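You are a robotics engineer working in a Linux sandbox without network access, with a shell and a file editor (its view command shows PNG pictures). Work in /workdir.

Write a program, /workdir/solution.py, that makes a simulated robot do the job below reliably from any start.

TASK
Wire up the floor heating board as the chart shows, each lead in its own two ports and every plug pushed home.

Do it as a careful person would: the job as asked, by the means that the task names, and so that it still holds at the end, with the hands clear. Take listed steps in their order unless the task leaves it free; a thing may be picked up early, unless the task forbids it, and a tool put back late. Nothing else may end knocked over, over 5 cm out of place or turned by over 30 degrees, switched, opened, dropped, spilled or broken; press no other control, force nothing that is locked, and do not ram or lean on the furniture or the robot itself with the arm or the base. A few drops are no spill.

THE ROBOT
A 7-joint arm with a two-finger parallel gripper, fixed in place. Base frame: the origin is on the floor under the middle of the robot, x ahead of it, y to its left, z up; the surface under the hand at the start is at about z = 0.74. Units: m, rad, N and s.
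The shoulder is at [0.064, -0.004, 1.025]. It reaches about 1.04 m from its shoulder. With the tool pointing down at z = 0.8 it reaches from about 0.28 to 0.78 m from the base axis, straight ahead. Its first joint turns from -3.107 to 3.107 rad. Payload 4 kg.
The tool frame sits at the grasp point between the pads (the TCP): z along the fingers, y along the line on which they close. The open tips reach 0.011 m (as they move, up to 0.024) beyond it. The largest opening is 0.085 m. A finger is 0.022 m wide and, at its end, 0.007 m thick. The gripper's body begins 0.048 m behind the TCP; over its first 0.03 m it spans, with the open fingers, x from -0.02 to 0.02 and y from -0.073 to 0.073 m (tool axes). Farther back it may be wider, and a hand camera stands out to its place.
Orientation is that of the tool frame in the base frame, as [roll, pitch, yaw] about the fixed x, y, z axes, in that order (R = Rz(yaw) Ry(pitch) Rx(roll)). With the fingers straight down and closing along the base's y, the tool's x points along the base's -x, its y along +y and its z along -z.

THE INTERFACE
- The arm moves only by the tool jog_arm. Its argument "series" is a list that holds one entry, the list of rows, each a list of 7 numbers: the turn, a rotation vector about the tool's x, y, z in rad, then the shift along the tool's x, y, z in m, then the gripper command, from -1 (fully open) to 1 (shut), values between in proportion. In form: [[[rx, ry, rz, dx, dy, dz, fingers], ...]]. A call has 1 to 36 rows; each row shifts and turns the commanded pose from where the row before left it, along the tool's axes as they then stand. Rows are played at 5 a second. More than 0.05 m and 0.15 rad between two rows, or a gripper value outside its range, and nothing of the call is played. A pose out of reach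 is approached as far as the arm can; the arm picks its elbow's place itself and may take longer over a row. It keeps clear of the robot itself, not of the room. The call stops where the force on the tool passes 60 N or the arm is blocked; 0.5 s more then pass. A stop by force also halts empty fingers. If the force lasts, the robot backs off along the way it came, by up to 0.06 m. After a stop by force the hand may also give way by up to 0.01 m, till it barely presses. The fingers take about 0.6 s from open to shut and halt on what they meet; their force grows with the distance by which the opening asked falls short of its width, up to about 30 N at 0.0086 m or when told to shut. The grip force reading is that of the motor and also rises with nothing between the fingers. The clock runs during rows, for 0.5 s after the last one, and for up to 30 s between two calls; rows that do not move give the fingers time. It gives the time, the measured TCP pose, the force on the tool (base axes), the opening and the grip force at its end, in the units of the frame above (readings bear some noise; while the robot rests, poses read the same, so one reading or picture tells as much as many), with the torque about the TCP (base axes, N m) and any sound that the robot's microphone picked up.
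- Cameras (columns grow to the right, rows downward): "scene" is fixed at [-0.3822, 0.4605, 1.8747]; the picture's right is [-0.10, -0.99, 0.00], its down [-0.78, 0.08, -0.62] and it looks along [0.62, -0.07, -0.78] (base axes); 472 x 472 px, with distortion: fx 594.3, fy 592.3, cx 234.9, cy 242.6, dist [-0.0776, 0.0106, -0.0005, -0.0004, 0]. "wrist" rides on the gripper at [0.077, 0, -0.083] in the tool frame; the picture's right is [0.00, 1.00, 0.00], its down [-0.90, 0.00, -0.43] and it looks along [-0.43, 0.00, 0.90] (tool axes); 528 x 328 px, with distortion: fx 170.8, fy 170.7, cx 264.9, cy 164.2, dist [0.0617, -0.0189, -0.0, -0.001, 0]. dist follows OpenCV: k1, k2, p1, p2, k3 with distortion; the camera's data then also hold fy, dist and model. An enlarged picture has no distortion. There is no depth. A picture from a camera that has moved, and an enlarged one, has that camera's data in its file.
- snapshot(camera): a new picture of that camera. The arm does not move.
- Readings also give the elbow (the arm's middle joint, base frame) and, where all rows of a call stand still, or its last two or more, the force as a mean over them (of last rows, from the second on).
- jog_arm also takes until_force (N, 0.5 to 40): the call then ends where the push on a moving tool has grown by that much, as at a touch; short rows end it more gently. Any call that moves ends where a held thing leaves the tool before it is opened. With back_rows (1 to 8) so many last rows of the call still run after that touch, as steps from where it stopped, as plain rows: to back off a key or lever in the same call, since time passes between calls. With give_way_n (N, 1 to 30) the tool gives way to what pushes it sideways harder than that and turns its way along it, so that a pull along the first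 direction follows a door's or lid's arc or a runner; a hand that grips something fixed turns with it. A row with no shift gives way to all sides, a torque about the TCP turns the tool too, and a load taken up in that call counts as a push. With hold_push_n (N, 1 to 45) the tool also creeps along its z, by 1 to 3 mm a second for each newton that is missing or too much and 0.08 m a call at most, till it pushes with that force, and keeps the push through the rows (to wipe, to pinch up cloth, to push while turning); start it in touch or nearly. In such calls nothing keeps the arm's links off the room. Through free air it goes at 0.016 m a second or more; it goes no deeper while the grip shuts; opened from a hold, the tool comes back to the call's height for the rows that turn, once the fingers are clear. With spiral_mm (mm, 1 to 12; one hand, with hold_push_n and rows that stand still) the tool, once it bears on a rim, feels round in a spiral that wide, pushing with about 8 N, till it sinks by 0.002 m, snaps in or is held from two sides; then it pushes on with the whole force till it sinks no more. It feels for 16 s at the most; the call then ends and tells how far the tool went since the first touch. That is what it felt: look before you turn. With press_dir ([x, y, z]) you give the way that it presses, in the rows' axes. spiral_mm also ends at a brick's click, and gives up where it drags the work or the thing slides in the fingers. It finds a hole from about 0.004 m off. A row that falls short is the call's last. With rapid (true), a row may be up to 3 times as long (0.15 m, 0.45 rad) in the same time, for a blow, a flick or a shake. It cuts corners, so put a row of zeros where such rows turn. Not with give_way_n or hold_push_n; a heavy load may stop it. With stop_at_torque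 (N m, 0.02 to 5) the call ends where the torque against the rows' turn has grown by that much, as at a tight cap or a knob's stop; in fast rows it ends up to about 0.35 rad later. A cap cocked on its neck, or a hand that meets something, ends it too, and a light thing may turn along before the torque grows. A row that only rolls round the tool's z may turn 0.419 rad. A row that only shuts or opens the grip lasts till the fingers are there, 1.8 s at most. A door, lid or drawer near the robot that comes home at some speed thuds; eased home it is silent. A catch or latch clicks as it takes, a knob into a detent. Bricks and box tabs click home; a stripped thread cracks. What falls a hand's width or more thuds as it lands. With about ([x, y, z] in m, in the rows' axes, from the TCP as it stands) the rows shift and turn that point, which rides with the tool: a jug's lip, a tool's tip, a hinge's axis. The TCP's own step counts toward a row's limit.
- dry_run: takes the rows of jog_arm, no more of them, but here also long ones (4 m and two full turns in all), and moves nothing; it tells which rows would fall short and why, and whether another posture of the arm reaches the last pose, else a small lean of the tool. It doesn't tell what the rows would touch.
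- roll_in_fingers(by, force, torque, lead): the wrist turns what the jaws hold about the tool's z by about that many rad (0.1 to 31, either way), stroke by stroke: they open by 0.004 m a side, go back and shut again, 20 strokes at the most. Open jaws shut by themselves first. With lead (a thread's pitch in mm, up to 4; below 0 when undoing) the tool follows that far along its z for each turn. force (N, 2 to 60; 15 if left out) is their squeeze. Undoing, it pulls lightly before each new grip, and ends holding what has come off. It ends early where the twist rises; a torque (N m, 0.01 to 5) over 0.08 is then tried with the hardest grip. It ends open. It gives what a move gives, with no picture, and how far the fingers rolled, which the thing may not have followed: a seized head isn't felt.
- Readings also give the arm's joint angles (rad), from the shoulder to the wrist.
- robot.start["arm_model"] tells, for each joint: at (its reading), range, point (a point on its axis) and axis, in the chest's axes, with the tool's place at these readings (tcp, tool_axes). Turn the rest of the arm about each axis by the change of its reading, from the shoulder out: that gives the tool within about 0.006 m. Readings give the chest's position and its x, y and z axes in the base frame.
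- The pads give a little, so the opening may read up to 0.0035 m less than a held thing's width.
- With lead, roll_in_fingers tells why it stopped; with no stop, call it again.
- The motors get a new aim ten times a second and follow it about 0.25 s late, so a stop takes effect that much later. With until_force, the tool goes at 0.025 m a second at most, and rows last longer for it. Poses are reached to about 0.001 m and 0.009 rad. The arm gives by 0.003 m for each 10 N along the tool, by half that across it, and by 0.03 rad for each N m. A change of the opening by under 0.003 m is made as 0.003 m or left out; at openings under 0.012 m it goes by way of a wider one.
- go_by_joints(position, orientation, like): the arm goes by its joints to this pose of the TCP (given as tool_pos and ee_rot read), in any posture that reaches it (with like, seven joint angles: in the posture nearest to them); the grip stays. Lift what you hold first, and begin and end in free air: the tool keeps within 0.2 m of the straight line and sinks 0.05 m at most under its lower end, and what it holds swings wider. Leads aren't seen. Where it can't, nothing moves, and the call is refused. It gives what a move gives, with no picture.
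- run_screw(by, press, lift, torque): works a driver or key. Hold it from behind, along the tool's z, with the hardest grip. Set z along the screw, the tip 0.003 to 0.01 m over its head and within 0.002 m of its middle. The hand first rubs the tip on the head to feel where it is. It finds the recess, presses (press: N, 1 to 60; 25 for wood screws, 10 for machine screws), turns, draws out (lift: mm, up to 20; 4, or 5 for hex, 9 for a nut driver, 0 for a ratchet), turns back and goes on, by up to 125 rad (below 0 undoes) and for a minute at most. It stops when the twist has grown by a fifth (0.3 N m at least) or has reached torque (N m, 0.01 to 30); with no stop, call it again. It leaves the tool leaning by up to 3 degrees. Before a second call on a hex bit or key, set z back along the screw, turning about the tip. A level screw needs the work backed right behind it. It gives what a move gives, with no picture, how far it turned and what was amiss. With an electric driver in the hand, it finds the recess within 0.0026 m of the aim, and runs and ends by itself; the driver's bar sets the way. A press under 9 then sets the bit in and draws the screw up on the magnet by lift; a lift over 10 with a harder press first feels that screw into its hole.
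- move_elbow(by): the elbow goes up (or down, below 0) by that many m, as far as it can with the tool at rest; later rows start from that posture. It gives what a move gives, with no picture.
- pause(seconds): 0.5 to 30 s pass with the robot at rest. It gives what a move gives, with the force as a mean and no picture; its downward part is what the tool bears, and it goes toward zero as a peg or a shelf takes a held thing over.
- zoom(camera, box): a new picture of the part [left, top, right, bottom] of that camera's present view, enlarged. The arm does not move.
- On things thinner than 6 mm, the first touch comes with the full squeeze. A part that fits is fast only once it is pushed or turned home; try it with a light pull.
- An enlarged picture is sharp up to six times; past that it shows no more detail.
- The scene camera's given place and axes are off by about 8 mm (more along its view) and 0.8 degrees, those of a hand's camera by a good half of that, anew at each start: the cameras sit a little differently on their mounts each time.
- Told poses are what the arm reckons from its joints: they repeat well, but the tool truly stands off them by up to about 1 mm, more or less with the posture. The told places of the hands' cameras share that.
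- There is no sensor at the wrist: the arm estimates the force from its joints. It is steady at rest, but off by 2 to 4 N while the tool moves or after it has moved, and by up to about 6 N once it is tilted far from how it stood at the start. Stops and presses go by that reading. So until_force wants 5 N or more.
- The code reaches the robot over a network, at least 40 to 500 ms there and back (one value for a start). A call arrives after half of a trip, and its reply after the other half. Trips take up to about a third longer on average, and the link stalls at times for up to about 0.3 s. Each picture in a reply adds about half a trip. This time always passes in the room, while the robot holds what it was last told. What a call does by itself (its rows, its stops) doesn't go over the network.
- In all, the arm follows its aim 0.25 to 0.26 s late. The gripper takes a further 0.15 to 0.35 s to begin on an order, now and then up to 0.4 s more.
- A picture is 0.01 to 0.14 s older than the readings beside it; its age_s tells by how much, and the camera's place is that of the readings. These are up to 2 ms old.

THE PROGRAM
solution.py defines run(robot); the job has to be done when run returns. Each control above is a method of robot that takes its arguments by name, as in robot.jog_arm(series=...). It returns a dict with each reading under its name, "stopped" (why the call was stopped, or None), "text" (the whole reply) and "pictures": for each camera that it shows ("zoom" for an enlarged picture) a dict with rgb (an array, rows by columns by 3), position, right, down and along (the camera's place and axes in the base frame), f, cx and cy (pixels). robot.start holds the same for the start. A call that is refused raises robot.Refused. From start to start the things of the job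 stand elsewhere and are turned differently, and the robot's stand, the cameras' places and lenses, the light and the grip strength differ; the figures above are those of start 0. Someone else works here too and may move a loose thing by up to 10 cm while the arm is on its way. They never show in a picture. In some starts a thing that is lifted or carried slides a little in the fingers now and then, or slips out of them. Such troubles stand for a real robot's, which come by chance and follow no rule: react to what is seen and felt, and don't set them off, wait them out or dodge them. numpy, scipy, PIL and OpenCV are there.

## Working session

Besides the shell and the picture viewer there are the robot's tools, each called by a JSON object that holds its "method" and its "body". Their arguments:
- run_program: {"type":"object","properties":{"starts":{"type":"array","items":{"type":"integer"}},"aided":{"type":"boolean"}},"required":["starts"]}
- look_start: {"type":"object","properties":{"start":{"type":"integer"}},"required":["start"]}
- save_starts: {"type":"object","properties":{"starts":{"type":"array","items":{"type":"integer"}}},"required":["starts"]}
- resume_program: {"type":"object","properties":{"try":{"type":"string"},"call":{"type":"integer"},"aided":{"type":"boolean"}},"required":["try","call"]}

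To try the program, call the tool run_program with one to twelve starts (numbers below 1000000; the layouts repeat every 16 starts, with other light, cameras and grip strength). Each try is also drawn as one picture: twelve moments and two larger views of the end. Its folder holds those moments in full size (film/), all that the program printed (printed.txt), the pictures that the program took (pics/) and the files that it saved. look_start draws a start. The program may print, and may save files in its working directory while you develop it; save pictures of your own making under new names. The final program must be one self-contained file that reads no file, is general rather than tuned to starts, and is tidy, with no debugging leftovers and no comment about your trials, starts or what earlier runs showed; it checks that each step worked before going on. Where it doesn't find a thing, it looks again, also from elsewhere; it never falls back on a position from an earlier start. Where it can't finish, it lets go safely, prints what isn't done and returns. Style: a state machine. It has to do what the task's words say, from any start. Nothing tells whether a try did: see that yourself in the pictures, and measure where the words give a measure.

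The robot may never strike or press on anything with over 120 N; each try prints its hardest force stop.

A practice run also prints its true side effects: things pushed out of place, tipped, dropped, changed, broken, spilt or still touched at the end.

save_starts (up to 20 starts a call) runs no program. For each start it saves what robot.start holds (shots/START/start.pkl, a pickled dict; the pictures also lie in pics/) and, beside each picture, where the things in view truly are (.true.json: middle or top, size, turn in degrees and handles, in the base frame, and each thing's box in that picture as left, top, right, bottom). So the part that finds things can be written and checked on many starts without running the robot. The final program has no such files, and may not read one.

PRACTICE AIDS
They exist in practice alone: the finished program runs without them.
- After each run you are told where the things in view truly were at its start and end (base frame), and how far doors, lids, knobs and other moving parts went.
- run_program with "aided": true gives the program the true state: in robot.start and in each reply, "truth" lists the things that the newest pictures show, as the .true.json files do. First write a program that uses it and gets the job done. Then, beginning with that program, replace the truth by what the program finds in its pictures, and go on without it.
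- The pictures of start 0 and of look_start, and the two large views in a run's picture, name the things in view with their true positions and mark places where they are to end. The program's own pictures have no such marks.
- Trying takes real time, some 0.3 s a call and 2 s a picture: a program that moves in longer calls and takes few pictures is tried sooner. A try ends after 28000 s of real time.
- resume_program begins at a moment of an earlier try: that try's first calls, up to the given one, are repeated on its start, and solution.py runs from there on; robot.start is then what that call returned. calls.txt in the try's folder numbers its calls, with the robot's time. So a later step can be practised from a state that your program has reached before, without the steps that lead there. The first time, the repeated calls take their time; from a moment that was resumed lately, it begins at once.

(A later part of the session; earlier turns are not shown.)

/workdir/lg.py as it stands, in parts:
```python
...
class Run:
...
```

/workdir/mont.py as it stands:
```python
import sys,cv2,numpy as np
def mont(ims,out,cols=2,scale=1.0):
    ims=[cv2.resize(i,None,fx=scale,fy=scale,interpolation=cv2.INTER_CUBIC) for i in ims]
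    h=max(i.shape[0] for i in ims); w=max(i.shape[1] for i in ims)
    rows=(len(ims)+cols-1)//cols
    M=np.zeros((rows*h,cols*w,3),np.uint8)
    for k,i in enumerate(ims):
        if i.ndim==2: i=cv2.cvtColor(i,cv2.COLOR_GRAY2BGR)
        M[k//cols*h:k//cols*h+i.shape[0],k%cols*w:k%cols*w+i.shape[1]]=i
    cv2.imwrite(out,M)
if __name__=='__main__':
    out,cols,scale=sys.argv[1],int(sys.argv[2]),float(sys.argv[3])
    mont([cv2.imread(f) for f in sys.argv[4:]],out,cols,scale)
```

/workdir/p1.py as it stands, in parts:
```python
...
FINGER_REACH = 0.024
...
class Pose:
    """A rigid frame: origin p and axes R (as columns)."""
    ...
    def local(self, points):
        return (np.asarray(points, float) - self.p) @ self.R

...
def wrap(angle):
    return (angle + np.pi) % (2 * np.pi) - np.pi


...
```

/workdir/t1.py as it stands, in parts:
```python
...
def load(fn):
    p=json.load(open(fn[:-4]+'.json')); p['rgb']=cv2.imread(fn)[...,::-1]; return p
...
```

{"method": "run_program", "body": {"starts": [2,3], "aided": true}}

```text
start 2: the program ran to its end; ended at 543 s after 308 calls; force stops 0; side effects: none; picture: runs/010_start2/film.png
truly, at the start (base frame, m): red lead middle [0.392, 0.228, 0.742]; red plug middle [0.381, 0.35, 0.748], turned -23.0 degrees; red plug middle [0.486, 0.306, 0.748], turned -22.0 degrees; blue lead middle [0.259, 0.459, 0.743]; blue plug middle [0.294, 0.576, 0.748], turned -44.0 degrees; blue plug middle [0.375, 0.499, 0.748], turned -44.0 degrees; yellow lead middle [0.439, 0.312, 0.743]; yellow plug middle [0.497, 0.42, 0.748], turned -56.0 degrees; yellow plug middle [0.56, 0.327, 0.748], turned -56.0 degrees; green lead middle [0.637, 0.038, 0.744]; green plug middle [0.646, 0.162, 0.748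], turned -32.0 degrees; green plug middle [0.741, 0.099, 0.748], turned -32.0 degrees; black lead middle [0.597, 0.145, 0.743]; black plug middle [0.633, 0.262, 0.748], turned -44.0 degrees; black plug middle [0.713, 0.184, 0.748], turned -44.0 degrees
truly, at the end (base frame, m): red lead middle [0.405, 0.438, 0.775]; red plug middle [0.533, 0.437, 0.785], turned 20.0 degrees; red plug middle [0.386, 0.584, 0.785], turned -44.0 degrees; blue lead middle [0.448, 0.392, 0.762]; blue plug middle [0.432, 0.537, 0.785], turned -44.0 degrees; blue plug middle [0.598, 0.372, 0.785], turned -46.0 degrees; yellow lead middle [0.428, 0.411, 0.772]; yellow plug middle [0.477, 0.492, 0.785], turned -46.0 degrees; yellow plug middle [0.565, 0.404, 0.785], turned -45.0 degrees; green lead middle [0.621, 0.199, 0.763]; green plug middle [0.663, 0.307, 0.785], turned -45.0 degrees; green plug middle [0.73, 0.239, 0.785], turned -45.0 degrees; black lead middle [0.657, 0.189, 0.761]; black plug middle [0.631, 0.339, 0.785], turned -44.0 degrees; black plug middle [0.808, 0.162, 0.785], turned -45.0 degrees
All ten plugs are home.

start 3: the program ran to its end; ended at 431 s after 275 calls; force stops 0; side effects: none; picture: runs/010_start3/film.png
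truly, at the start (base frame, m): red lead middle [0.241, 0.301, 0.743]; red plug middle [0.253, 0.419, 0.748], turned -38.0 degrees; red plug middle [0.358, 0.357, 0.748], turned -38.0 degrees; blue lead middle [0.065, 0.573, 0.743]; blue plug middle [0.111, 0.687, 0.748], turned -49.0 degrees; blue plug middle [0.184, 0.602, 0.748], turned -49.0 degrees; yellow lead middle [0.267, 0.307, 0.744]; yellow plug middle [0.33, 0.413, 0.748], turned -58.0 degrees; yellow plug middle [0.394, 0.308, 0.748], turned -63.0 degrees; green lead middle [0.559, 0.057, 0.743]; green plug middle [0.589, 0.175, 0.748], turned -42.0 degrees; green plug middle [0.673, 0.101, 0.748], turned -41.0 degrees; black lead middle [0.383, 0.209, 0.743]; black plug middle [0.444, 0.315, 0.748], turned -57.0 degrees; black plug middle [0.505, 0.221, 0.748], turned -57.0 degrees
truly, at the end (base frame, m): red lead middle [0.229, 0.467, 0.764]; red plug middle [0.209, 0.619, 0.785], turned -44.0 degrees; red plug middle [0.356, 0.472, 0.785], turned -45.0 degrees; blue lead middle [0.261, 0.444, 0.765]; blue plug middle [0.255, 0.573, 0.785], turned -45.0 degrees; blue plug middle [0.42, 0.407, 0.784], turned -46.0 degrees; yellow lead middle [0.254, 0.435, 0.761]; yellow plug middle [0.3, 0.526, 0.785], turned -45.0 degrees; yellow plug middle [0.388, 0.439, 0.785], turned -46.0 degrees; green lead middle [0.445, 0.234, 0.762]; green plug middle [0.486, 0.342, 0.785], turned -45.0 degrees; green plug middle [0.553, 0.275, 0.785], turned -45.0 degrees; black lead middle [0.482, 0.223, 0.763]; black plug middle [0.454, 0.374, 0.785], turned -44.0 degrees; black plug middle [0.631, 0.197, 0.785], turned -45.0 degrees; wiring chart middle [0.574, 0.675, 0.873], turned -40.0 degrees
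All ten plugs are home.
```

```bash
cd /workdir; python sm.py 010_start2 010_start3
```

```text
== 010_start2
 FIND_BOARD@0 MEASURE_PORTS@4 READ_CHART@24
31 yellow 2 hov z0.6 p-0.01 s1.00 *entry [0. 0.] lvl 1.8 L 0.2 0.0 @40 ih -0.4 1.5 0.0 p0.00 s1.00 h -0.2 -0.5 *T [-1.4 -0.2  1.1] 89 [0.777, 0.794] 4.4/7 1.9/7 SNAP 0.0/6 @50 seat 1.0 s0.98
54 yellow 4 hov z0.1 p-0.00 s0.98 @63 ih -0.1 1.2 0.3 p0.00 s1.00 h -0.5 -0.4 *T [-1.1 -0.1  0.7] 90 [0.778, 0.794] 5.6/9 4.7/13 3.6/18 SNAP -0.6/16 @74 seat 0.6 s0.95
78 black 9 *entry [0. 0.] lvl 1.5 L 0.36 0.0 hov z-0.3 p-0.01 s0.96 *entry [0. 0.] lvl 1.5 L 0.36 0.0 @87 ih -0.4 1.6 0.3 p0.01 s1.00 h -0.2 -0.5 *T [-1.4 -0.1  1.4] 90 [0.778, 0.795] 6.2/8 4.7/11 3.8/16 3.3/22 SNAP -0.8/20 @99 seat 0.3 s0.99
103 black 6 hov z-0.8 p-0.00 s0.99 @112 ih -0.9 1.2 1.0 p-0.01 s1.00 h -0.5 -0.2 *T [-3.  -0.1  1.4] 90 [0.778, 0.794] 6.0/8 4.9/13 3.9/18 3.2/22 SNAP -0.7/19 @124 seat 1.1 s0.94
128 green 7 *entry [ 5. -0.] lvl 1.5 L 0.2 0.0 hov z0.1 p0.00 s1.00 *entry [ 5. -0.] lvl 1.5 L 0.2 0.0 @137 ih -0.3 1.3 0.1 p-0.01 s1.00 h -0.3 -0.4 *T [-2.  -0.6  1. ] 90 [0.778, 0.794] 6.1/10 5.1/13 4.1/18 3.4/23 SNAP -0.3/22 @149 seat 0.6 s0.99
153 green 8 *entry [-0. -7.] lvl 1.5 L 0.2 0.0 hov z-0.3 p-0.01 s1.00 *entry [-1. -6.] lvl 1.5 L 0.2 0.0 @162 ih 0.6 1.6 1.0 p0.01 s1.00 h -0.4 -0.7 *T [-0.9 -0.1  1.6] 89 [0.779, 0.795] 6.2/8 4.6/11 3.8/14 SNAP -0.6/14 @173 seat 0.6 s1.00
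177 red 0 *entry [  3. -14.] lvl 1.5 L 0.2 0.0 hov z-0.0 p-0.00 s0.81 *entry [  5. -11.] lvl 1.5 L 0.2 0.0 < stopped in row 14: the force on the tool changed by as much> SET_DOWN@185
191 blue 5 hov z0.3 p-0.01 s1.00 @200 ih -0.2 1.4 0.3 p0.01 s1.00 h -0.3 -0.5 *T [-0.8 -0.4  0.8] 89 [0.777, 0.793] 6.4/8 5.1/12 4.3/15 3.6/20 SNAP -0.4/21 @212 seat 0.5 s0.98
216 blue 1 hov z-0.1 p-0.01 s0.99 @225 ih -0.7 1.5 0.2 p-0.00 s1.00 h -0.1 -0.5 *T [-2.3 -0.4  0.7] 89 [0.778, 0.795] 5.6/9 4.1/14 2.9/18 SNAP -0.9/14 @236 seat 0.7 s0.99
238 red 0 *entry [12.  1.] lvl 1.6 L 0.2 0.0 hov z-0.4 p0.00 s0.77 *entry [12.  1.] lvl 1.5 L 0.2 0.0 @247 ih 0.1 1.4 3.0 p-0.15 s1.00 h -0.2 -0.2 *T [-1.1 -0.3  2.9] 98 [0.778, 0.801] SET_DOWN@247
253 red 0 *entry [0. 0.] lvl 1.7 L 0.52 -0.24 hov z1.7 p0.12 s0.98 *entry [0. 0.] lvl 3.4 L 0.52 -0.24 @262 ih 0.2 1.4 0.7 p-0.07 s1.00 h- *T [-1.5 -0.5  1.3] 93 [0.777, 0.796] 5.9/10 4.6/14 4.0/18 3.4/22 SNAP -0.9/21 @274 seat 1.3 s0.99
276 red 3 *entry [0. 0.] lvl 1.8 L 0.2 0.0 hov z2.8 p0.20 s1.00 *entry [0. 0.] lvl 4.6 L 0.2 0.0 @285 ih 0.9 1.5 0.0 p-0.01 s1.00 h -0.2 -0.5 *T [-0.1  0.1  0.8] 90 [0.777, 0.793] 6.3/9 5.2/13 4.5/18 3.4/23 SNAP -0.5/21 @297 seat 0.9 s0.97 CHECK_ALL@297 @299 seat 0.7 s0.99 @299 seat 0.7 s1.00 @301 seat 1.4 s0.96 @301 seat 1.6 s0.95 @303 seat 0.3 s0.99 @303 seat 0.1 s0.95 @303 seat 0.2 s0.94 @305 seat 0.7 s0.99 @305 seat 0.4 s0.93 @305 seat -0.0 s0.97 WITHDRAW@305
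== 010_start3
 FIND_BOARD@0 MEASURE_PORTS@4 READ_CHART@24
31 yellow 2 *entry [0. 0.] lvl 1.6 L 0.2 0.0 hov z-0.0 p-0.00 s1.00 @40 ih 0.1 0.4 0.6 p-0.00 s1.00 h -0.2 -0.1 *T [-0.7 -0.7  1.3] 90 [0.778, 0.794] 5.1/7 4.1/11 SNAP 0.7/10 @50 seat -0.6 s0.97
54 yellow 4 *entry [0. 0.] lvl 1.7 L 0.2 0.0 hov z0.2 p0.00 s1.00 *entry [0. 0.] lvl 1.9 L 0.2 0.0 @63 ih -0.5 0.5 0.4 p0.02 s1.00 h -0.1 -0.4 *T [-0.8 -1.1  1.9] 88 [0.777, 0.795] 4.8/6 4.2/8 SNAP 0.7/9 @73 seat -0.5 s0.95
77 blue 5 hov z0.3 p-0.01 s1.00 *entry [0. 0.] lvl 1.6 L 0.2 0.0 @86 ih 0.8 0.7 -0.0 p-0.00 s1.00 h 0.0 -0.1 *T [-1.  -0.4  1.5] 89 [0.778, 0.794] 5.9/7 5.3/12 3.8/16 3.2/20 SNAP -1.0/18 @98 seat 0.5 s0.99
102 blue 1 hov z0.5 p-0.01 s0.99 *entry [0. 0.] lvl 1.8 L 0.2 0.0 @111 ih 0.7 0.4 -0.0 p-0.00 s1.00 h -0.2 -0.2 *T [-0.1 -0.8  1.6] 90 [0.777, 0.794] 5.4/5 3.8/8 3.0/12 SNAP -1.1/8 @122 seat 0.7 s0.99
126 black 9 *entry [0. 0.] lvl 1.8 L 0.2 0.0 hov z0.0 p0.00 s0.99 *entry [0. 0.] lvl 1.8 L 0.2 0.0 @135 ih -0.8 0.3 0.0 p0.00 s1.00 h -0.2 -0.5 *T [-1.1 -1.4  0.8] 90 [0.777, 0.793] 6.1/7 5.1/11 3.7/17 SNAP 0.1/13 @146 seat 0.5 s0.98
150 black 6 *entry [0. 0.] lvl 1.6 L 0.2 0.0 hov z0.3 p-0.00 s1.00 *entry [0. 0.] lvl 1.9 L 0.2 0.0 @159 ih -0.8 0.3 0.6 p-0.01 s1.00 h -0.1 -0.1 *T [-1.1 -0.7  1.6] 90 [0.778, 0.794] 5.4/10 4.5/12 3.8/17 SNAP -0.4/14 @170 seat 0.7 s0.97
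174 green 7 *entry [ 2. 19.] lvl 1.5 L 0.2 0.0 hov z0.3 p-0.01 s0.78 *entry [ 1. 20.] lvl 1.8 L 0.2 0.0 @183 ih 0.2 0.5 0.4 p-0.01 s1.00 h 0.0 -0.1 *T [-0.7 -0.7  1.8] 90 [0.778, 0.794] 5.0/6 3.7/10 SNAP 0.0/7 @193 seat 0.5 s0.98
197 green 8 *entry [0. 0.] lvl 1.5 L 0.36 0.0 hov z0.2 p-0.01 s1.00 *entry [0. 0.] lvl 1.7 L 0.28 0.0 @206 ih -0.5 0.2 0.4 p0.00 s1.00 h -0.2 -0.0 *T [-1. -1.  1.] 89 [0.777, 0.793] 5.7/6 4.8/11 4.3/14 3.3/19 SNAP -0.2/19 @218 seat 0.6 s0.97
222 red 0 *entry [0. 0.] lvl 1.7 L 0.2 0.0 hov z0.9 p-0.01 s0.88 *entry [0. 0.] lvl 2.6 L 0.2 0.0 @231 ih -0.3 0.5 0.0 p0.00 s1.00 h -0.1 -0.1 *T [-0.  -1.3  0.9] 90 [0.778, 0.794] 5.6/6 4.9/11 3.8/15 SNAP -0.2/13 @242 seat 0.8 s0.98
244 red 3 *entry [ -0. -11.] lvl 1.6 L 0.36 0.0 hov z0.3 p-0.01 s1.00 *entry [  0. -11.] lvl 1.9 L 0.36 0.0 @253 ih 0.3 0.5 0.1 p0.01 s1.00 h -0.2 -0.3 *T [ 0.5 -0.5  0.9] 90 [0.777, 0.793] 5.8/6 4.7/10 3.6/15 SNAP -0.5/13 @264 seat 0.8 s0.99 CHECK_ALL@264 @266 seat 0.8 s1.00 @266 seat 0.8 s0.99 @268 seat 0.2 s0.95 @268 seat 0.8 s0.96 @270 seat 0.6 s1.00 @270 seat 0.2 s0.98 @270 seat -0.7 s0.96 @272 seat 0.8 s0.99 @272 seat 0.6 s0.96 @272 seat -0.6 s0.99 WITHDRAW@272
```

View /workdir/runs/010_start2/film.png

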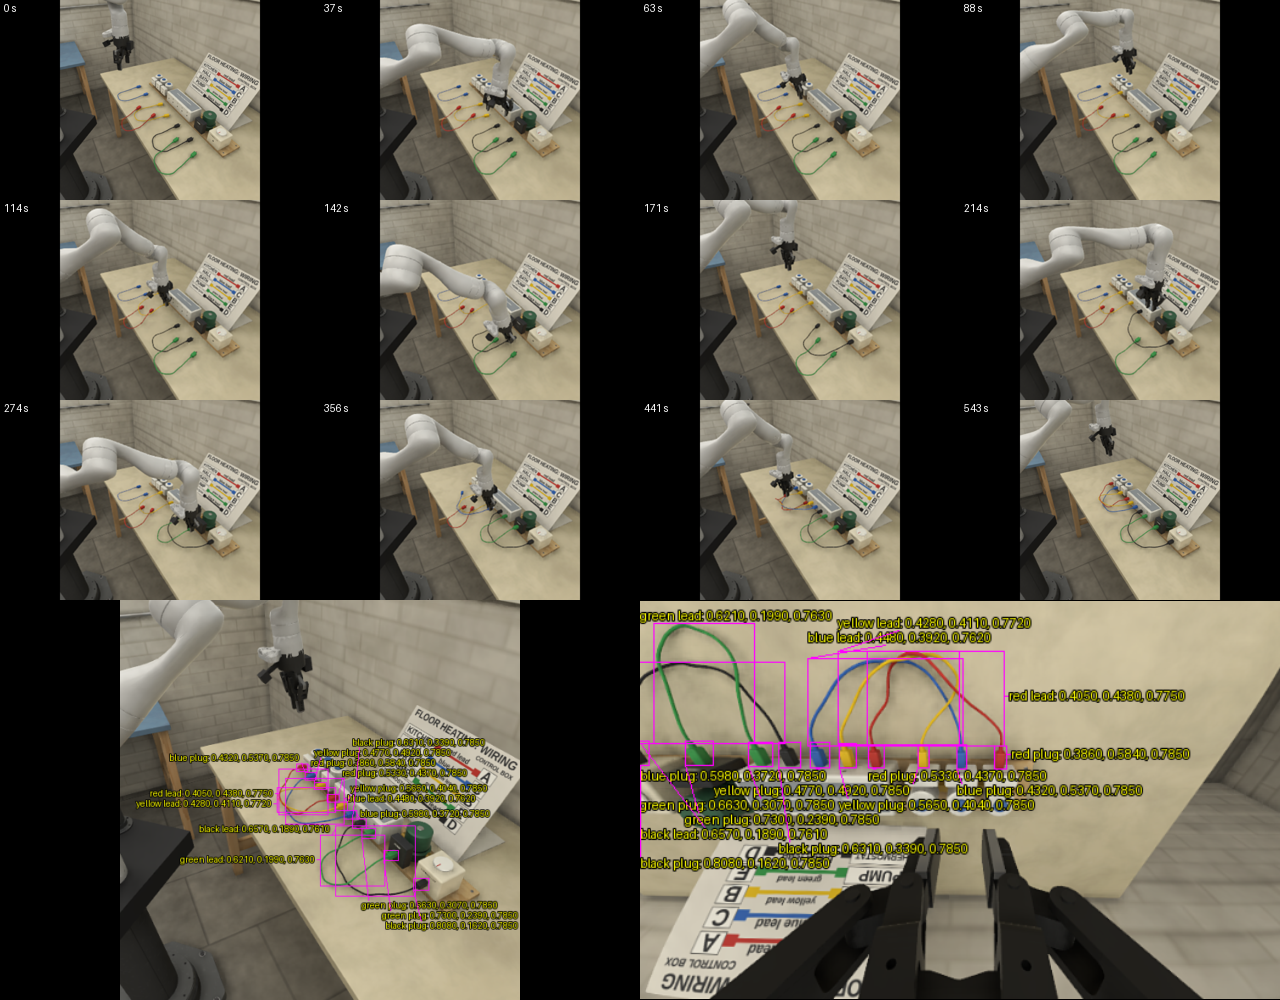

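```bash
cd /workdir; awk -F'[][]' '$2>=174 && $2<=192 || $2>=236 && $2<=262' runs/010_start2/dbg.txt | cut -c1-230; python - <<'E'
import pickle
L=pickle.load(open('runs/010_start2/log.pkl','rb'))
for i in (285,297,303,305):
    for t in L[i][2].get('truth') or []:
        if t['name']=='red plug': print(i,{k:v for k,v in t.items() if k not in('box',)})
E
python lg.py 010_start2 3 0.8 177 179 181 189 191 240 242 247 255 257 262 278
```

```text
[177] red (-0.123 0.080 35 1.00) (-0.161 0.130 17 1.00)
[177] blue (-0.083 0.360 1 1.00) (-0.081 0.248 1 1.00)
[177] -- INSPECT red 0 t 292.1
[179] plug [0.4    0.3618 0.7473] -28.07118698801287
[179] *entry [  3. -14.] lvl 1.5 L 0.2 0.0
[179] -- PICK_UP red 0 t 294.1
[181] hover [ 0.0006 -0.2874 -0.0252] -0.0031897018655744486 0.8053691275167786
[181] *entry [  5. -11.] lvl 1.5 L 0.2 0.0
[184] gap 0.016 [ 0.5553  0.5631 -0.519 ]
[184] -- CARRY red 0 t 303.0
[185]       [call 185 jog_arm t=313.4] stopped in row 14: the force on the tool changed by as much as was asked; the commanded pose now lies on the row's line, as far along as the tool got []
[185] gap 0.016 F [3.2 0.7 0.1] [0. 0. 0.] [0.649, 0.881, -0.719, 1.499, -2.307, -0.869, -0.805]
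[185] -- SET_DOWN red 0 t 313.4
[188] -- SURVEY red 0 t 325.1
[191] red (-0.115 0.093 43 1.00) (-0.153 0.127 17 1.00)
[191] blue (-0.083 0.360 0 1.00) (-0.081 0.248 1 1.00)
[191] -- INSPECT blue 5 t 329.7
[236] seated [ 0.6771 -0.4421 -0.4206] 0.9941520467836257
[236] -- SURVEY blue 1 t 406.5
[238] red (-0.110 0.115 49 1.00) (-0.133 0.147 18 0.96)
[238] -- INSPECT red 0 t 408.6
[240] plug [0.408  0.3928 0.7474] -27.038480290179884
[240] *entry [12.  1.] lvl 1.6 L 0.2 0.0
[240] -- PICK_UP red 0 t 410.5
[242] hover [-0.0295 -0.2452 -0.3513] 0.003140126053520297 0.7666666666666667
[242] *entry [12.  1.] lvl 1.5 L 0.2 0.0
[245] gap 0.016 [-0.6875  2.0851  2.719 ]
[245] -- CARRY red 0 t 419.8
[246] gap 0.016 F [ 2.36  2.22 -0.08] [0.084  0.7392 0.794 ] [0.775, 0.986, -0.682, 1.307, -2.332, -0.929, -0.845]
[246] -- AIM red 0 t 431.8
[247] in hand [0.0814 1.4229 2.9915] [-0.0007 -0.1462  0.0015] 1.0 hole [ 0.     -0.1764 -0.2027]
[247] *T [-1.1 -0.3  2.9] 98 [0.778, 0.801]
[247] -- SET_DOWN red 0 t 431.8
[250] -- SURVEY red 0 t 445.2
[253] red (-0.018 0.099 20 1.00) (-0.111 0.087 -86 0.60)
[253] -- INSPECT red 0 t 449.2
[255] plug [0.523  0.44   0.7475] -26.88986042643282
[255] *entry [0. 0.] lvl 1.7 L 0.52 -0.24
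[255] -- PICK_UP red 0 t 452.1
[257] hover [-0.4612  0.0658  1.7281] 0.12422721349351466 0.9769230769230769
[257] *entry [0. 0.] lvl 3.4 L 0.52 -0.24
[260] gap 0.016 [ 0.0105 -0.1131 -0.5542]
[260] -- CARRY red 0 t 462.3
[261] gap 0.016 F [-0.53  1.97 -0.56] [-0.6853 -0.9235  0.3943] [0.831, 0.853, -0.552, 1.723, -1.709, -0.562, -1.566]
[261] -- AIM red 0 t 475.2
[262] in hand [0.2005 1.3872 0.6586] [-0.0012 -0.07    0.0029] 1.0 hole None
[262] *T [-1.5 -0.5  1.3] 93 [0.777, 0.796]
[262] -- PUSH red 0 t 475.2
285 {'name': 'red plug', 'centre': [0.51, 0.418, 0.785], 'size': [0.016, 0.016, 0.048], 'yaw': -45.0, 'tilt': 90, 'foot_top_z': [0.777, 0.793]}
285 {'name': 'red plug', 'centre': [0.386, 0.584, 0.785], 'size': [0.016, 0.016, 0.048], 'yaw': -44.0, 'tilt': 89, 'foot_top_z': [0.777, 0.794]}
297 {'name': 'red plug', 'centre': [0.533, 0.437, 0.785], 'size': [0.016, 0.016, 0.048], 'yaw': 20.0, 'tilt': 90, 'foot_top_z': [0.777, 0.793]}
297 {'name': 'red plug', 'centre': [0.386, 0.584, 0.785], 'size': [0.016, 0.016, 0.048], 'yaw': -44.0, 'tilt': 90, 'foot_top_z': [0.777, 0.793]}
303 {'name': 'red plug', 'centre': [0.533, 0.437, 0.785], 'size': [0.016, 0.016, 0.048], 'yaw': 20.0, 'tilt': 90, 'foot_top_z': [0.777, 0.793]}
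303 {'name': 'red plug', 'centre': [0.386, 0.584, 0.785], 'size': [0.016, 0.016, 0.048], 'yaw': -44.0, 'tilt': 90, 'foot_top_z': [0.777, 0.793]}
305 {'name': 'red plug', 'centre': [0.533, 0.437, 0.785], 'size': [0.016, 0.016, 0.048], 'yaw': 20.0, 'tilt': 90, 'foot_top_z': [0.777, 0.793]}
305 {'name': 'red plug', 'centre': [0.386, 0.584, 0.785], 'size': [0.016, 0.016, 0.048], 'yaw': -44.0, 'tilt': 90, 'foot_top_z': [0.777, 0.793]}Traceback (most recent call last):
  File "/workdir/lg.py", line 36, in <module>
    mont([R.im(int(i)) for i in sys.argv[4:]],'v/a.png',cols,sc)
          ~~~~^^^^^^^^
  File "/workdir/lg.py", line 29, in im
    im=s.V[i].rgb[...,::-1].astype(np.uint8).copy(); cv2.putText(im,str(i),(4,16),0,0.55,(255,0,255),2); return im
       ~~~^^^
KeyError: 189
```

```bash
cd /workdir; python - <<'E'
from lg import *
R=Run('010_start2'); print([i for i in R.V if 170<i<290])
E
python lg.py 010_start2 3 0.8 177 179 181 191 238 240 242 247 253 255 257 278
```

```text
[173, 175, 177, 179, 181, 191, 193, 195, 200, 212, 214, 216, 218, 220, 225, 236, 238, 240, 242, 247, 253, 255, 257, 262, 274, 276, 278, 280, 285]
```

View /workdir/v/a.png

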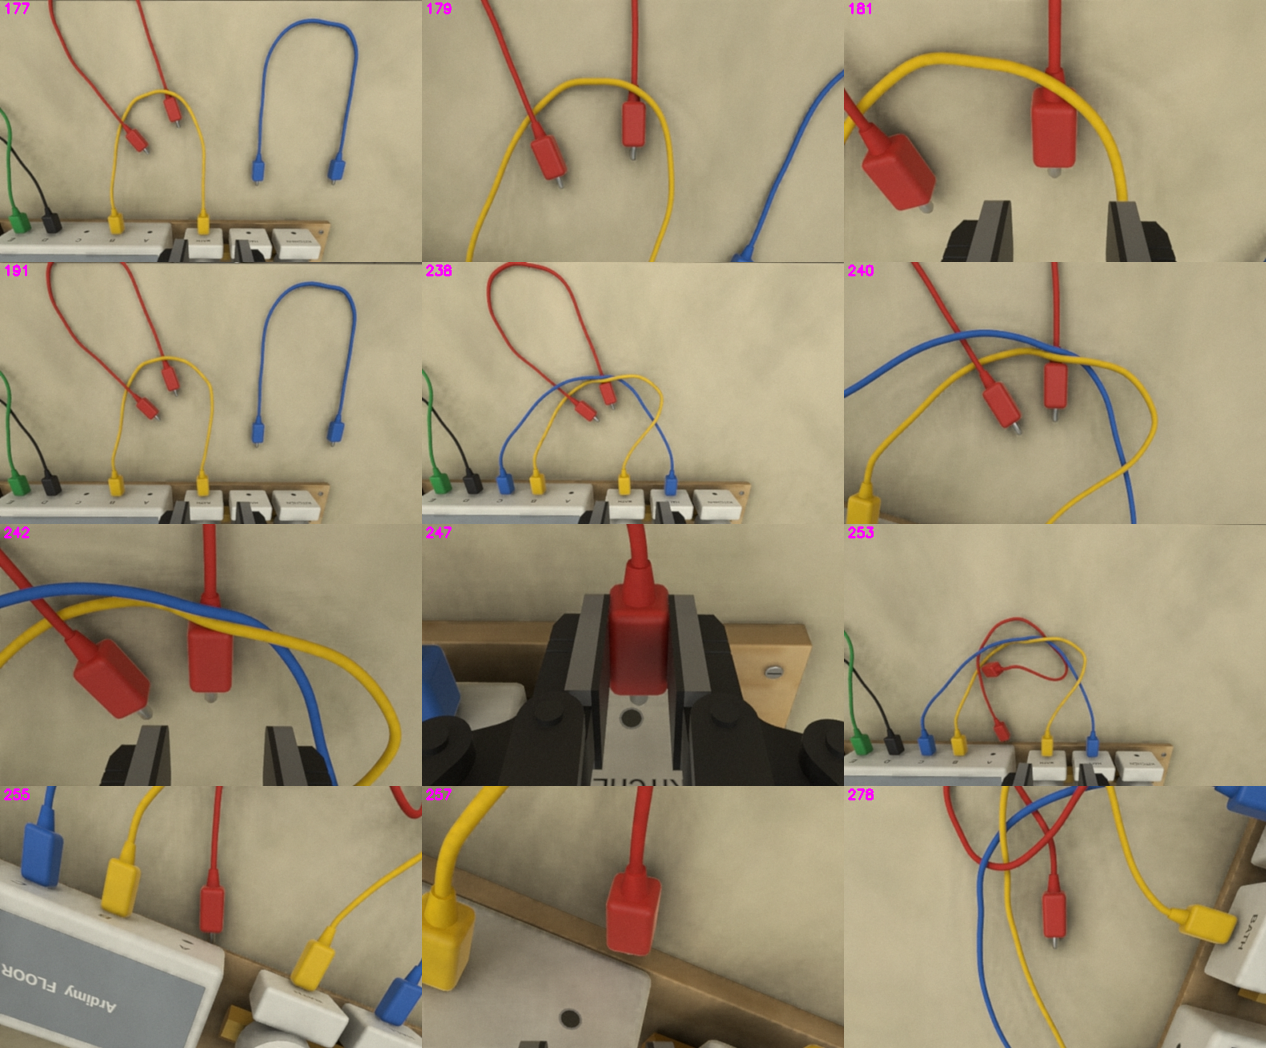

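```bash
cd /workdir; cat > calls.py <<'E'
import sys
from lg import *
R=Run(sys.argv[1]); a,b=int(sys.argv[2]),int(sys.argv[3])
for i in range(a,b+1):
    n,k,r=R.L[i]
    if n=='zoom': print(i,'zoom'); continue
    p=Pose(np.array(r['tool_pos']),Rotation.from_euler('xyz',r['ee_rot']).as_matrix())
    tip=R.board.local(p([0,0,FINGER_REACH]))*1000
    rows=np.array(k['series'][0]) if 'series' in k else np.zeros((0,7))
    F=np.array(r.get('mean force',r['force']))@R.board.R
    print(i,n,len(rows),'g',k.get('until_force'),'t',r['time'],'tip',tip.round(1),'hd',round(np.degrees(wrap(p.heading-np.pi-R.board.heading))),'F',F.round(1),'gap',r['finger_gap'],(r['stopped'] or '')[:40],[x for x in r['text'].split('\n') if x.startswith('heard')])
E
python calls.py 010_start2 180 190; python calls.py 010_start2 241 251; python - <<'E'
import pickle
L=pickle.load(open('/workdir/runs/010_start2/log.pkl','rb'))
print(L[185][2]['text'][:900])
E
```

```text
180 jog_arm 7 g None t 296.5 tip [-166.2  130.3   14.1] hd 17 F [4.5 2.8 1.6] gap 0.0256  []
181 zoom
182 jog_arm 2 g None t 297.9 tip [-158.2  120.3   14.4] hd 17 F [1.2 3.  1.5] gap 0.0256  []
183 jog_arm 10 g 8 t 301.6 tip [-164.1  129.5  -43. ] hd 17 F [3.7 1.6 1.2] gap 0.0256  []
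184 jog_arm 2 g None t 303.0 tip [-164.3  129.6  -42.8] hd 17 F [2.6 1.2 1.5] gap 0.016  []
185 jog_arm 20 g 10 t 313.4 tip [-79.1 250.4  19.4] hd 4 F [ 2.8 -1.8  0.1] gap 0.016 stopped in row 14: the force on the tool []
186 jog_arm 10 g 10 t 320.5 tip [-155.6  122.6   20.9] hd 17 F [ 2.6  0.9 -0.1] gap 0.016  []
187 jog_arm 8 g 6 t 323.9 tip [-156.3  123.3  -42.4] hd 17 F [ 2.8 -0.5  3.7] gap 0.016  []
188 jog_arm 1 g None t 325.1 tip [-156.3  123.4  -42.3] hd 17 F [ 2.8 -0.5  3.8] gap 0.0256  []
189 jog_arm 5 g None t 327.5 tip [-155.2  122.8  101.1] hd 17 F [2.9 0.6 1.9] gap 0.0256  []
190 jog_arm 4 g None t 329.7 tip [-92.5 181.1 176.7] hd 0 F [ 2.3 -0.4 -0.3] gap 0.0256  []
241 jog_arm 7 g None t 413.0 tip [-138.1  146.5   14.3] hd 18 F [1.  1.6 1.6] gap 0.0256  []
242 zoom
243 jog_arm 2 g None t 414.4 tip [-126.9  150.4   14.2] hd 18 F [ 1.1 -0.  -0.5] gap 0.0256  []
244 jog_arm 10 g 8 t 418.0 tip [-136.4  146.   -40.1] hd 18 F [2.4 1.7 5. ] gap 0.026  []
245 jog_arm 2 g None t 419.8 tip [-136.5  148.   -39.6] hd 18 F [2.9 1.3 5.8] gap 0.016  []
246 jog_arm 19 g 10 t 431.8 tip [-45.8 300.5  -0.5] hd 0 F [ 3.2 -0.1 -0.1] gap 0.016  []
247 zoom
248 jog_arm 12 g 10 t 440.5 tip [-124.4  149.    22.4] hd 18 F [2.5 1.4 2.3] gap 0.016  []
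249 jog_arm 8 g 6 t 444.0 tip [-124.1  149.5  -41.3] hd 18 F [ 1.3 -0.2  5.8] gap 0.016  []
250 jog_arm 1 g None t 445.2 tip [-124.1  149.6  -43.4] hd 18 F [ 1.9 -0.1  3.1] gap 0.0256  []
251 jog_arm 5 g None t 447.6 tip [-123.9  149.   101.4] hd 18 F [ 2.1 -0.8  1.1] gap 0.0256  []
time: 313.4
tool_pos: [0.3702, 0.501, 0.8282]
ee_rot: [-3.124, 0.206, -2.293]
force: [3.2, 0.7, 0.1]
torque: [-0.38, 0.06, -0.17]
finger_gap: 0.016
finger_force: 43.1
joint angles: [0.649, 0.881, -0.719, 1.499, -2.307, -0.869, -0.805]
elbow: [0.3211, 0.1891, 1.2961]
joints allow a turn about the tool's z of: [2.793, -4.014]
chest position: [0.0001, -0.0001, 1.0246]
chest axes: [[1.0, 0.0, -0.0001], [0.0, 1.0, 0.0], [0.0001, 0.0, 1.0]]
stopped in row 14: the force on the tool changed by as much as was asked; the commanded pose now lies on the row's line, as far along as the tool got
```

{"method": "run_program", "body": {"starts": [4,5,6,7,8,9]}}

```text
start 4: the program ran to its end; ended at 460 s after 287 calls; force stops 0; side effects: none; picture: runs/011_start4/film.png
truly, at the start (base frame, m): red lead middle [0.311, 0.234, 0.742]; red plug middle [0.388, 0.33, 0.748], turned -66.0 degrees; red plug middle [0.433, 0.227, 0.748], turned -66.0 degrees; blue lead middle [0.297, 0.334, 0.743]; blue plug middle [0.297, 0.43, 0.748], turned -10.0 degrees; blue plug middle [0.407, 0.41, 0.748], turned -10.0 degrees; yellow lead middle [0.461, 0.2, 0.743]; yellow plug middle [0.473, 0.322, 0.748], turned -33.0 degrees; yellow plug middle [0.567, 0.261, 0.748], turned -33.0 degrees; green lead middle [0.505, 0.03, 0.741]; green plug middle [0.576, 0.13, 0.748], turned -62.0 degrees; green plug middle [0.627, 0.03, 0.748], turned -63.0 degrees; black lead middle [0.58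, 0.097, 0.743]; black plug middle [0.615, 0.214, 0.748], turned -44.0 degrees; black plug middle [0.696, 0.136, 0.748], turned -44.0 degrees
truly, at the end (base frame, m): red lead middle [0.355, 0.407, 0.763]; red plug middle [0.35, 0.548, 0.785], turned -45.0 degrees; red plug middle [0.498, 0.401, 0.785], turned -45.0 degrees; blue lead middle [0.408, 0.368, 0.763]; blue plug middle [0.397, 0.502, 0.785], turned -44.0 degrees; blue plug middle [0.562, 0.336, 0.785], turned -46.0 degrees; yellow lead middle [0.442, 0.339, 0.766]; yellow plug middle [0.529, 0.369, 0.784], turned -47.0 degrees; yellow plug middle [0.443, 0.456, 0.785], turned -44.0 degrees; green lead middle [0.586, 0.163, 0.763]; green plug middle [0.627, 0.271, 0.785], turned -45.0 degrees; green plug middle [0.695, 0.204, 0.785], turned -45.0 degrees; black lead middle [0.62, 0.153, 0.762]; black plug middle [0.595, 0.303, 0.785], turned -44.0 degrees; black plug middle [0.772, 0.127, 0.785], turned -47.0 degrees; wiring chart middle [0.753, 0.499, 0.873], turned -43.0 degrees
All ten plugs are home.

start 5: the program ran to its end; ended at 585 s after 327 calls; force stops 0; side effects: none; picture: runs/011_start5/film.png
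truly, at the start (base frame, m): red lead middle [0.395, 0.179, 0.744]; red plug middle [0.454, 0.29, 0.748], turned -51.0 degrees; red plug middle [0.513, 0.194, 0.748], turned -54.0 degrees; blue lead middle [0.29, 0.233, 0.743]; blue plug middle [0.294, 0.355, 0.748], turned -29.0 degrees; blue plug middle [0.392, 0.3, 0.748], turned -31.0 degrees; yellow lead middle [0.456, 0.131, 0.743]; yellow plug middle [0.479, 0.252, 0.748], turned -39.0 degrees; yellow plug middle [0.566, 0.182, 0.748], turned -39.0 degrees; green lead middle [0.658, -0.132, 0.743]; green plug middle [0.653, -0.01, 0.748], turned -25.0 degrees; green plug middle [0.755, -0.057, 0.748], turned -25.0 degrees; black lead middle [0.539, -0.01, 0.743]; black plug middle [0.537, 0.112, 0.748], turned -27.0 degrees; black plug middle [0.637, 0.062, 0.748], turned -27.0 degrees
truly, at the end (base frame, m): red lead middle [0.377, 0.329, 0.768]; red plug middle [0.351, 0.478, 0.785], turned -44.0 degrees; red plug middle [0.497, 0.331, 0.785], turned -45.0 degrees; blue lead middle [0.413, 0.285, 0.761]; blue plug middle [0.397, 0.431, 0.785], turned -43.0 degrees; blue plug middle [0.562, 0.266, 0.785], turned -46.0 degrees; yellow lead middle [0.41, 0.286, 0.766]; yellow plug middle [0.441, 0.385, 0.784], turned -46.0 degrees; yellow plug middle [0.53, 0.298, 0.786], turned -45.0 degrees; green lead middle [0.586, 0.092, 0.763]; green plug middle [0.627, 0.2, 0.785], turned -45.0 degrees; green plug middle [0.695, 0.133, 0.785], turned -45.0 degrees; black lead middle [0.621, 0.082, 0.763]; black plug middle [0.595, 0.233, 0.785], turned -45.0 degrees; black plug middle [0.772, 0.056, 0.785], turned -45.0 degrees
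All ten plugs are home.

start 6: the program ran to its end; ended at 611 s after 380 calls; force stops 0; side effects: none; picture: runs/011_start6/film.png
truly, at the start (base frame, m): red lead middle [0.233, 0.311, 0.742]; red plug middle [0.302, 0.412, 0.748], turned -62.0 degrees; red plug middle [0.355, 0.313, 0.748], turned -62.0 degrees; blue lead middle [0.081, 0.569, 0.743]; blue plug middle [0.131, 0.68, 0.748], turned -51.0 degrees; blue plug middle [0.201, 0.593, 0.748], turned -51.0 degrees; yellow lead middle [0.331, 0.347, 0.743]; yellow plug middle [0.387, 0.456, 0.748], turned -55.0 degrees; yellow plug middle [0.452, 0.365, 0.748], turned -55.0 degrees; green lead middle [0.458, 0.135, 0.744]; green plug middle [0.483, 0.255, 0.748], turned -39.0 degrees; green plug middle [0.57, 0.185, 0.748], turned -39.0 degrees; black lead middle [0.397, 0.18, 0.743]; black plug middle [0.434, 0.296, 0.748], turned -45.0 degrees; black plug middle [0.513, 0.217, 0.748], turned -45.0 degrees
truly, at the end (base frame, m): red lead middle [0.281, 0.523, 0.772]; red plug middle [0.244, 0.654, 0.785], turned -45.0 degrees; red plug middle [0.28, 0.561, 0.752], turned 54.0 degrees; blue lead middle [0.306, 0.459, 0.769]; blue plug middle [0.29, 0.608, 0.785], turned -44.0 degrees; blue plug middle [0.456, 0.443, 0.784], turned -46.0 degrees; yellow lead middle [0.293, 0.467, 0.764]; yellow plug middle [0.335, 0.562, 0.784], turned -45.0 degrees; yellow plug middle [0.424, 0.475, 0.784], turned -45.0 degrees; green lead middle [0.482, 0.268, 0.761]; green plug middle [0.521, 0.377, 0.785], turned -45.0 degrees; green plug middle [0.589, 0.31, 0.785], turned -45.0 degrees; black lead middle [0.515, 0.259, 0.762]; black plug middle [0.489, 0.41, 0.785], turned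 -45.0 degrees; black plug middle [0.666, 0.232, 0.785], turned -46.0 degrees; wiring chart middle [0.586, 0.695, 0.873], turned -41.0 degrees
Not done: no plug is home in a port of these leads: red

start 7: the program ran to its end; ended at 462 s after 279 calls; force stops 0; side effects: none; picture: runs/011_start7/film.png
truly, at the start (base frame, m): red lead middle [0.395, 0.212, 0.743]; red plug middle [0.437, 0.329, 0.748], turned -48.0 degrees; red plug middle [0.511, 0.243, 0.748], turned -44.0 degrees; blue lead middle [0.258, 0.302, 0.743]; blue plug middle [0.286, 0.421, 0.748], turned -41.0 degrees; blue plug middle [0.371, 0.348, 0.748], turned -41.0 degrees; yellow lead middle [0.447, 0.136, 0.746]; yellow plug middle [0.467, 0.258, 0.748], turned -35.0 degrees; yellow plug middle [0.552, 0.193, 0.748], turned -32.0 degrees; green lead middle [0.74, -0.123, 0.743]; green plug middle [0.709, -0.005, 0.748], turned -13.0 degrees; green plug middle [0.818, -0.029, 0.748], turned -13.0 degrees; black lead middle [0.516, 0.062, 0.743]; black plug middle [0.589, 0.155, 0.748], turned -67.0 degrees; black plug middle [0.64, 0.059, 0.748], turned -65.0 degrees
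truly, at the end (base frame, m): red lead middle [0.356, 0.336, 0.762]; red plug middle [0.351, 0.478, 0.785], turned -45.0 degrees; red plug middle [0.497, 0.331, 0.785], turned -45.0 degrees; blue lead middle [0.412, 0.284, 0.768]; blue plug middle [0.396, 0.431, 0.785], turned -45.0 degrees; blue plug middle [0.563, 0.266, 0.785], turned -45.0 degrees; yellow lead middle [0.412, 0.268, 0.762]; yellow plug middle [0.442, 0.386, 0.785], turned -45.0 degrees; yellow plug middle [0.53, 0.298, 0.785], turned -45.0 degrees; green lead middle [0.586, 0.092, 0.763]; green plug middle [0.627, 0.2, 0.785], turned -45.0 degrees; green plug middle [0.695, 0.133, 0.785], turned -45.0 degrees; black lead middle [0.621, 0.082, 0.762]; black plug middle [0.595, 0.233, 0.785], turned -45.0 degrees; black plug middle [0.773, 0.056, 0.785], turned -45.0 degrees; wiring chart middle [0.725, 0.532, 0.873], turned -49.0 degrees
All ten plugs are home.

start 8: the program ran to its end; ended at 513 s after 296 calls; force stops 0; side effects: none; picture: runs/011_start8/film.png
truly, at the start (base frame, m): red lead middle [0.344, 0.161, 0.738]; red plug middle [0.368, 0.28, 0.748], turned -39.0 degrees; red plug middle [0.456, 0.21, 0.748], turned -39.0 degrees; blue lead middle [0.215, 0.335, 0.742]; blue plug middle [0.275, 0.441, 0.748], turned -57.0 degrees; blue plug middle [0.337, 0.348, 0.748], turned -57.0 degrees; yellow lead middle [0.393, 0.268, 0.743]; yellow plug middle [0.434, 0.384, 0.748], turned -47.0 degrees; yellow plug middle [0.511, 0.301, 0.748], turned -47.0 degrees; green lead middle [0.624, 0.011, 0.743]; green plug middle [0.722, 0.083, 0.748], turned -81.0 degrees; green plug middle [0.74, -0.028, 0.748], turned -81.0 degrees; black lead middle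 [0.524, 0.142, 0.743]; black plug middle [0.609, 0.23, 0.748], turned -71.0 degrees; black plug middle [0.645, 0.124, 0.748], turned -71.0 degrees
truly, at the end (base frame, m): red lead middle [0.355, 0.406, 0.767]; red plug middle [0.35, 0.548, 0.785], turned -44.0 degrees; red plug middle [0.497, 0.401, 0.785], turned -45.0 degrees; blue lead middle [0.413, 0.353, 0.767]; blue plug middle [0.396, 0.502, 0.785], turned -45.0 degrees; blue plug middle [0.562, 0.337, 0.785], turned -46.0 degrees; yellow lead middle [0.415, 0.335, 0.761]; yellow plug middle [0.443, 0.456, 0.785], turned -43.0 degrees; yellow plug middle [0.53, 0.369, 0.784], turned -45.0 degrees; green lead middle [0.585, 0.164, 0.763]; green plug middle [0.627, 0.271, 0.785], turned -45.0 degrees; green plug middle [0.695, 0.204, 0.785], turned -46.0 degrees; black lead middle [0.617, 0.157, 0.761]; black plug middle [0.595, 0.304, 0.785], turned -45.0 degrees; black plug middle [0.771, 0.127, 0.785], turned -48.0 degrees
All ten plugs are home.

start 9: the program ran to its end; ended at 604 s after 391 calls; force stops 0; side effects: none; picture: runs/011_start9/film.png
truly, at the start (base frame, m): red lead middle [0.321, 0.181, 0.743]; red plug middle [0.323, 0.299, 0.748], turned -32.0 degrees; red plug middle [0.424, 0.251, 0.748], turned -29.0 degrees; blue lead middle [0.159, 0.442, 0.743]; blue plug middle [0.156, 0.564, 0.748], turned -25.0 degrees; blue plug middle [0.257, 0.516, 0.748], turned -25.0 degrees; yellow lead middle [0.378, 0.222, 0.743]; yellow plug middle [0.421, 0.338, 0.748], turned -49.0 degrees; yellow plug middle [0.495, 0.253, 0.748], turned -44.0 degrees; green lead middle [0.474, 0.035, 0.744]; green plug middle [0.49, 0.156, 0.748], turned -33.0 degrees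; green plug middle [0.581, 0.093, 0.748], turned -34.0 degrees; black lead middle [0.503, 0.104, 0.743]; black plug middle [0.525, 0.224, 0.748], turned -38.0 degrees; black plug middle [0.614, 0.156, 0.748], turned -38.0 degrees
truly, at the end (base frame, m): red lead middle [0.284, 0.338, 0.752]; red plug middle [0.203, 0.456, 0.748], turned -1.0 degrees; red plug middle [0.427, 0.401, 0.785], turned -45.0 degrees; blue lead middle [0.342, 0.353, 0.768]; blue plug middle [0.326, 0.502, 0.785], turned -44.0 degrees; blue plug middle [0.491, 0.337, 0.785], turned -47.0 degrees; yellow lead middle [0.341, 0.338, 0.762]; yellow plug middle [0.371, 0.456, 0.785], turned -45.0 degrees; yellow plug middle [0.459, 0.369, 0.785], turned -45.0 degrees; green lead middle [0.514, 0.164, 0.763]; green plug middle [0.557, 0.271, 0.785], turned -45.0 degrees; green plug middle [0.624, 0.204, 0.785], turned -45.0 degrees; black lead middle [0.549, 0.151, 0.768]; black plug middle [0.525, 0.304, 0.785], turned -44.0 degrees; black plug middle [0.702, 0.127, 0.785], turned -46.0 degrees
Not done: no plug is home in a port of these leads: red
```

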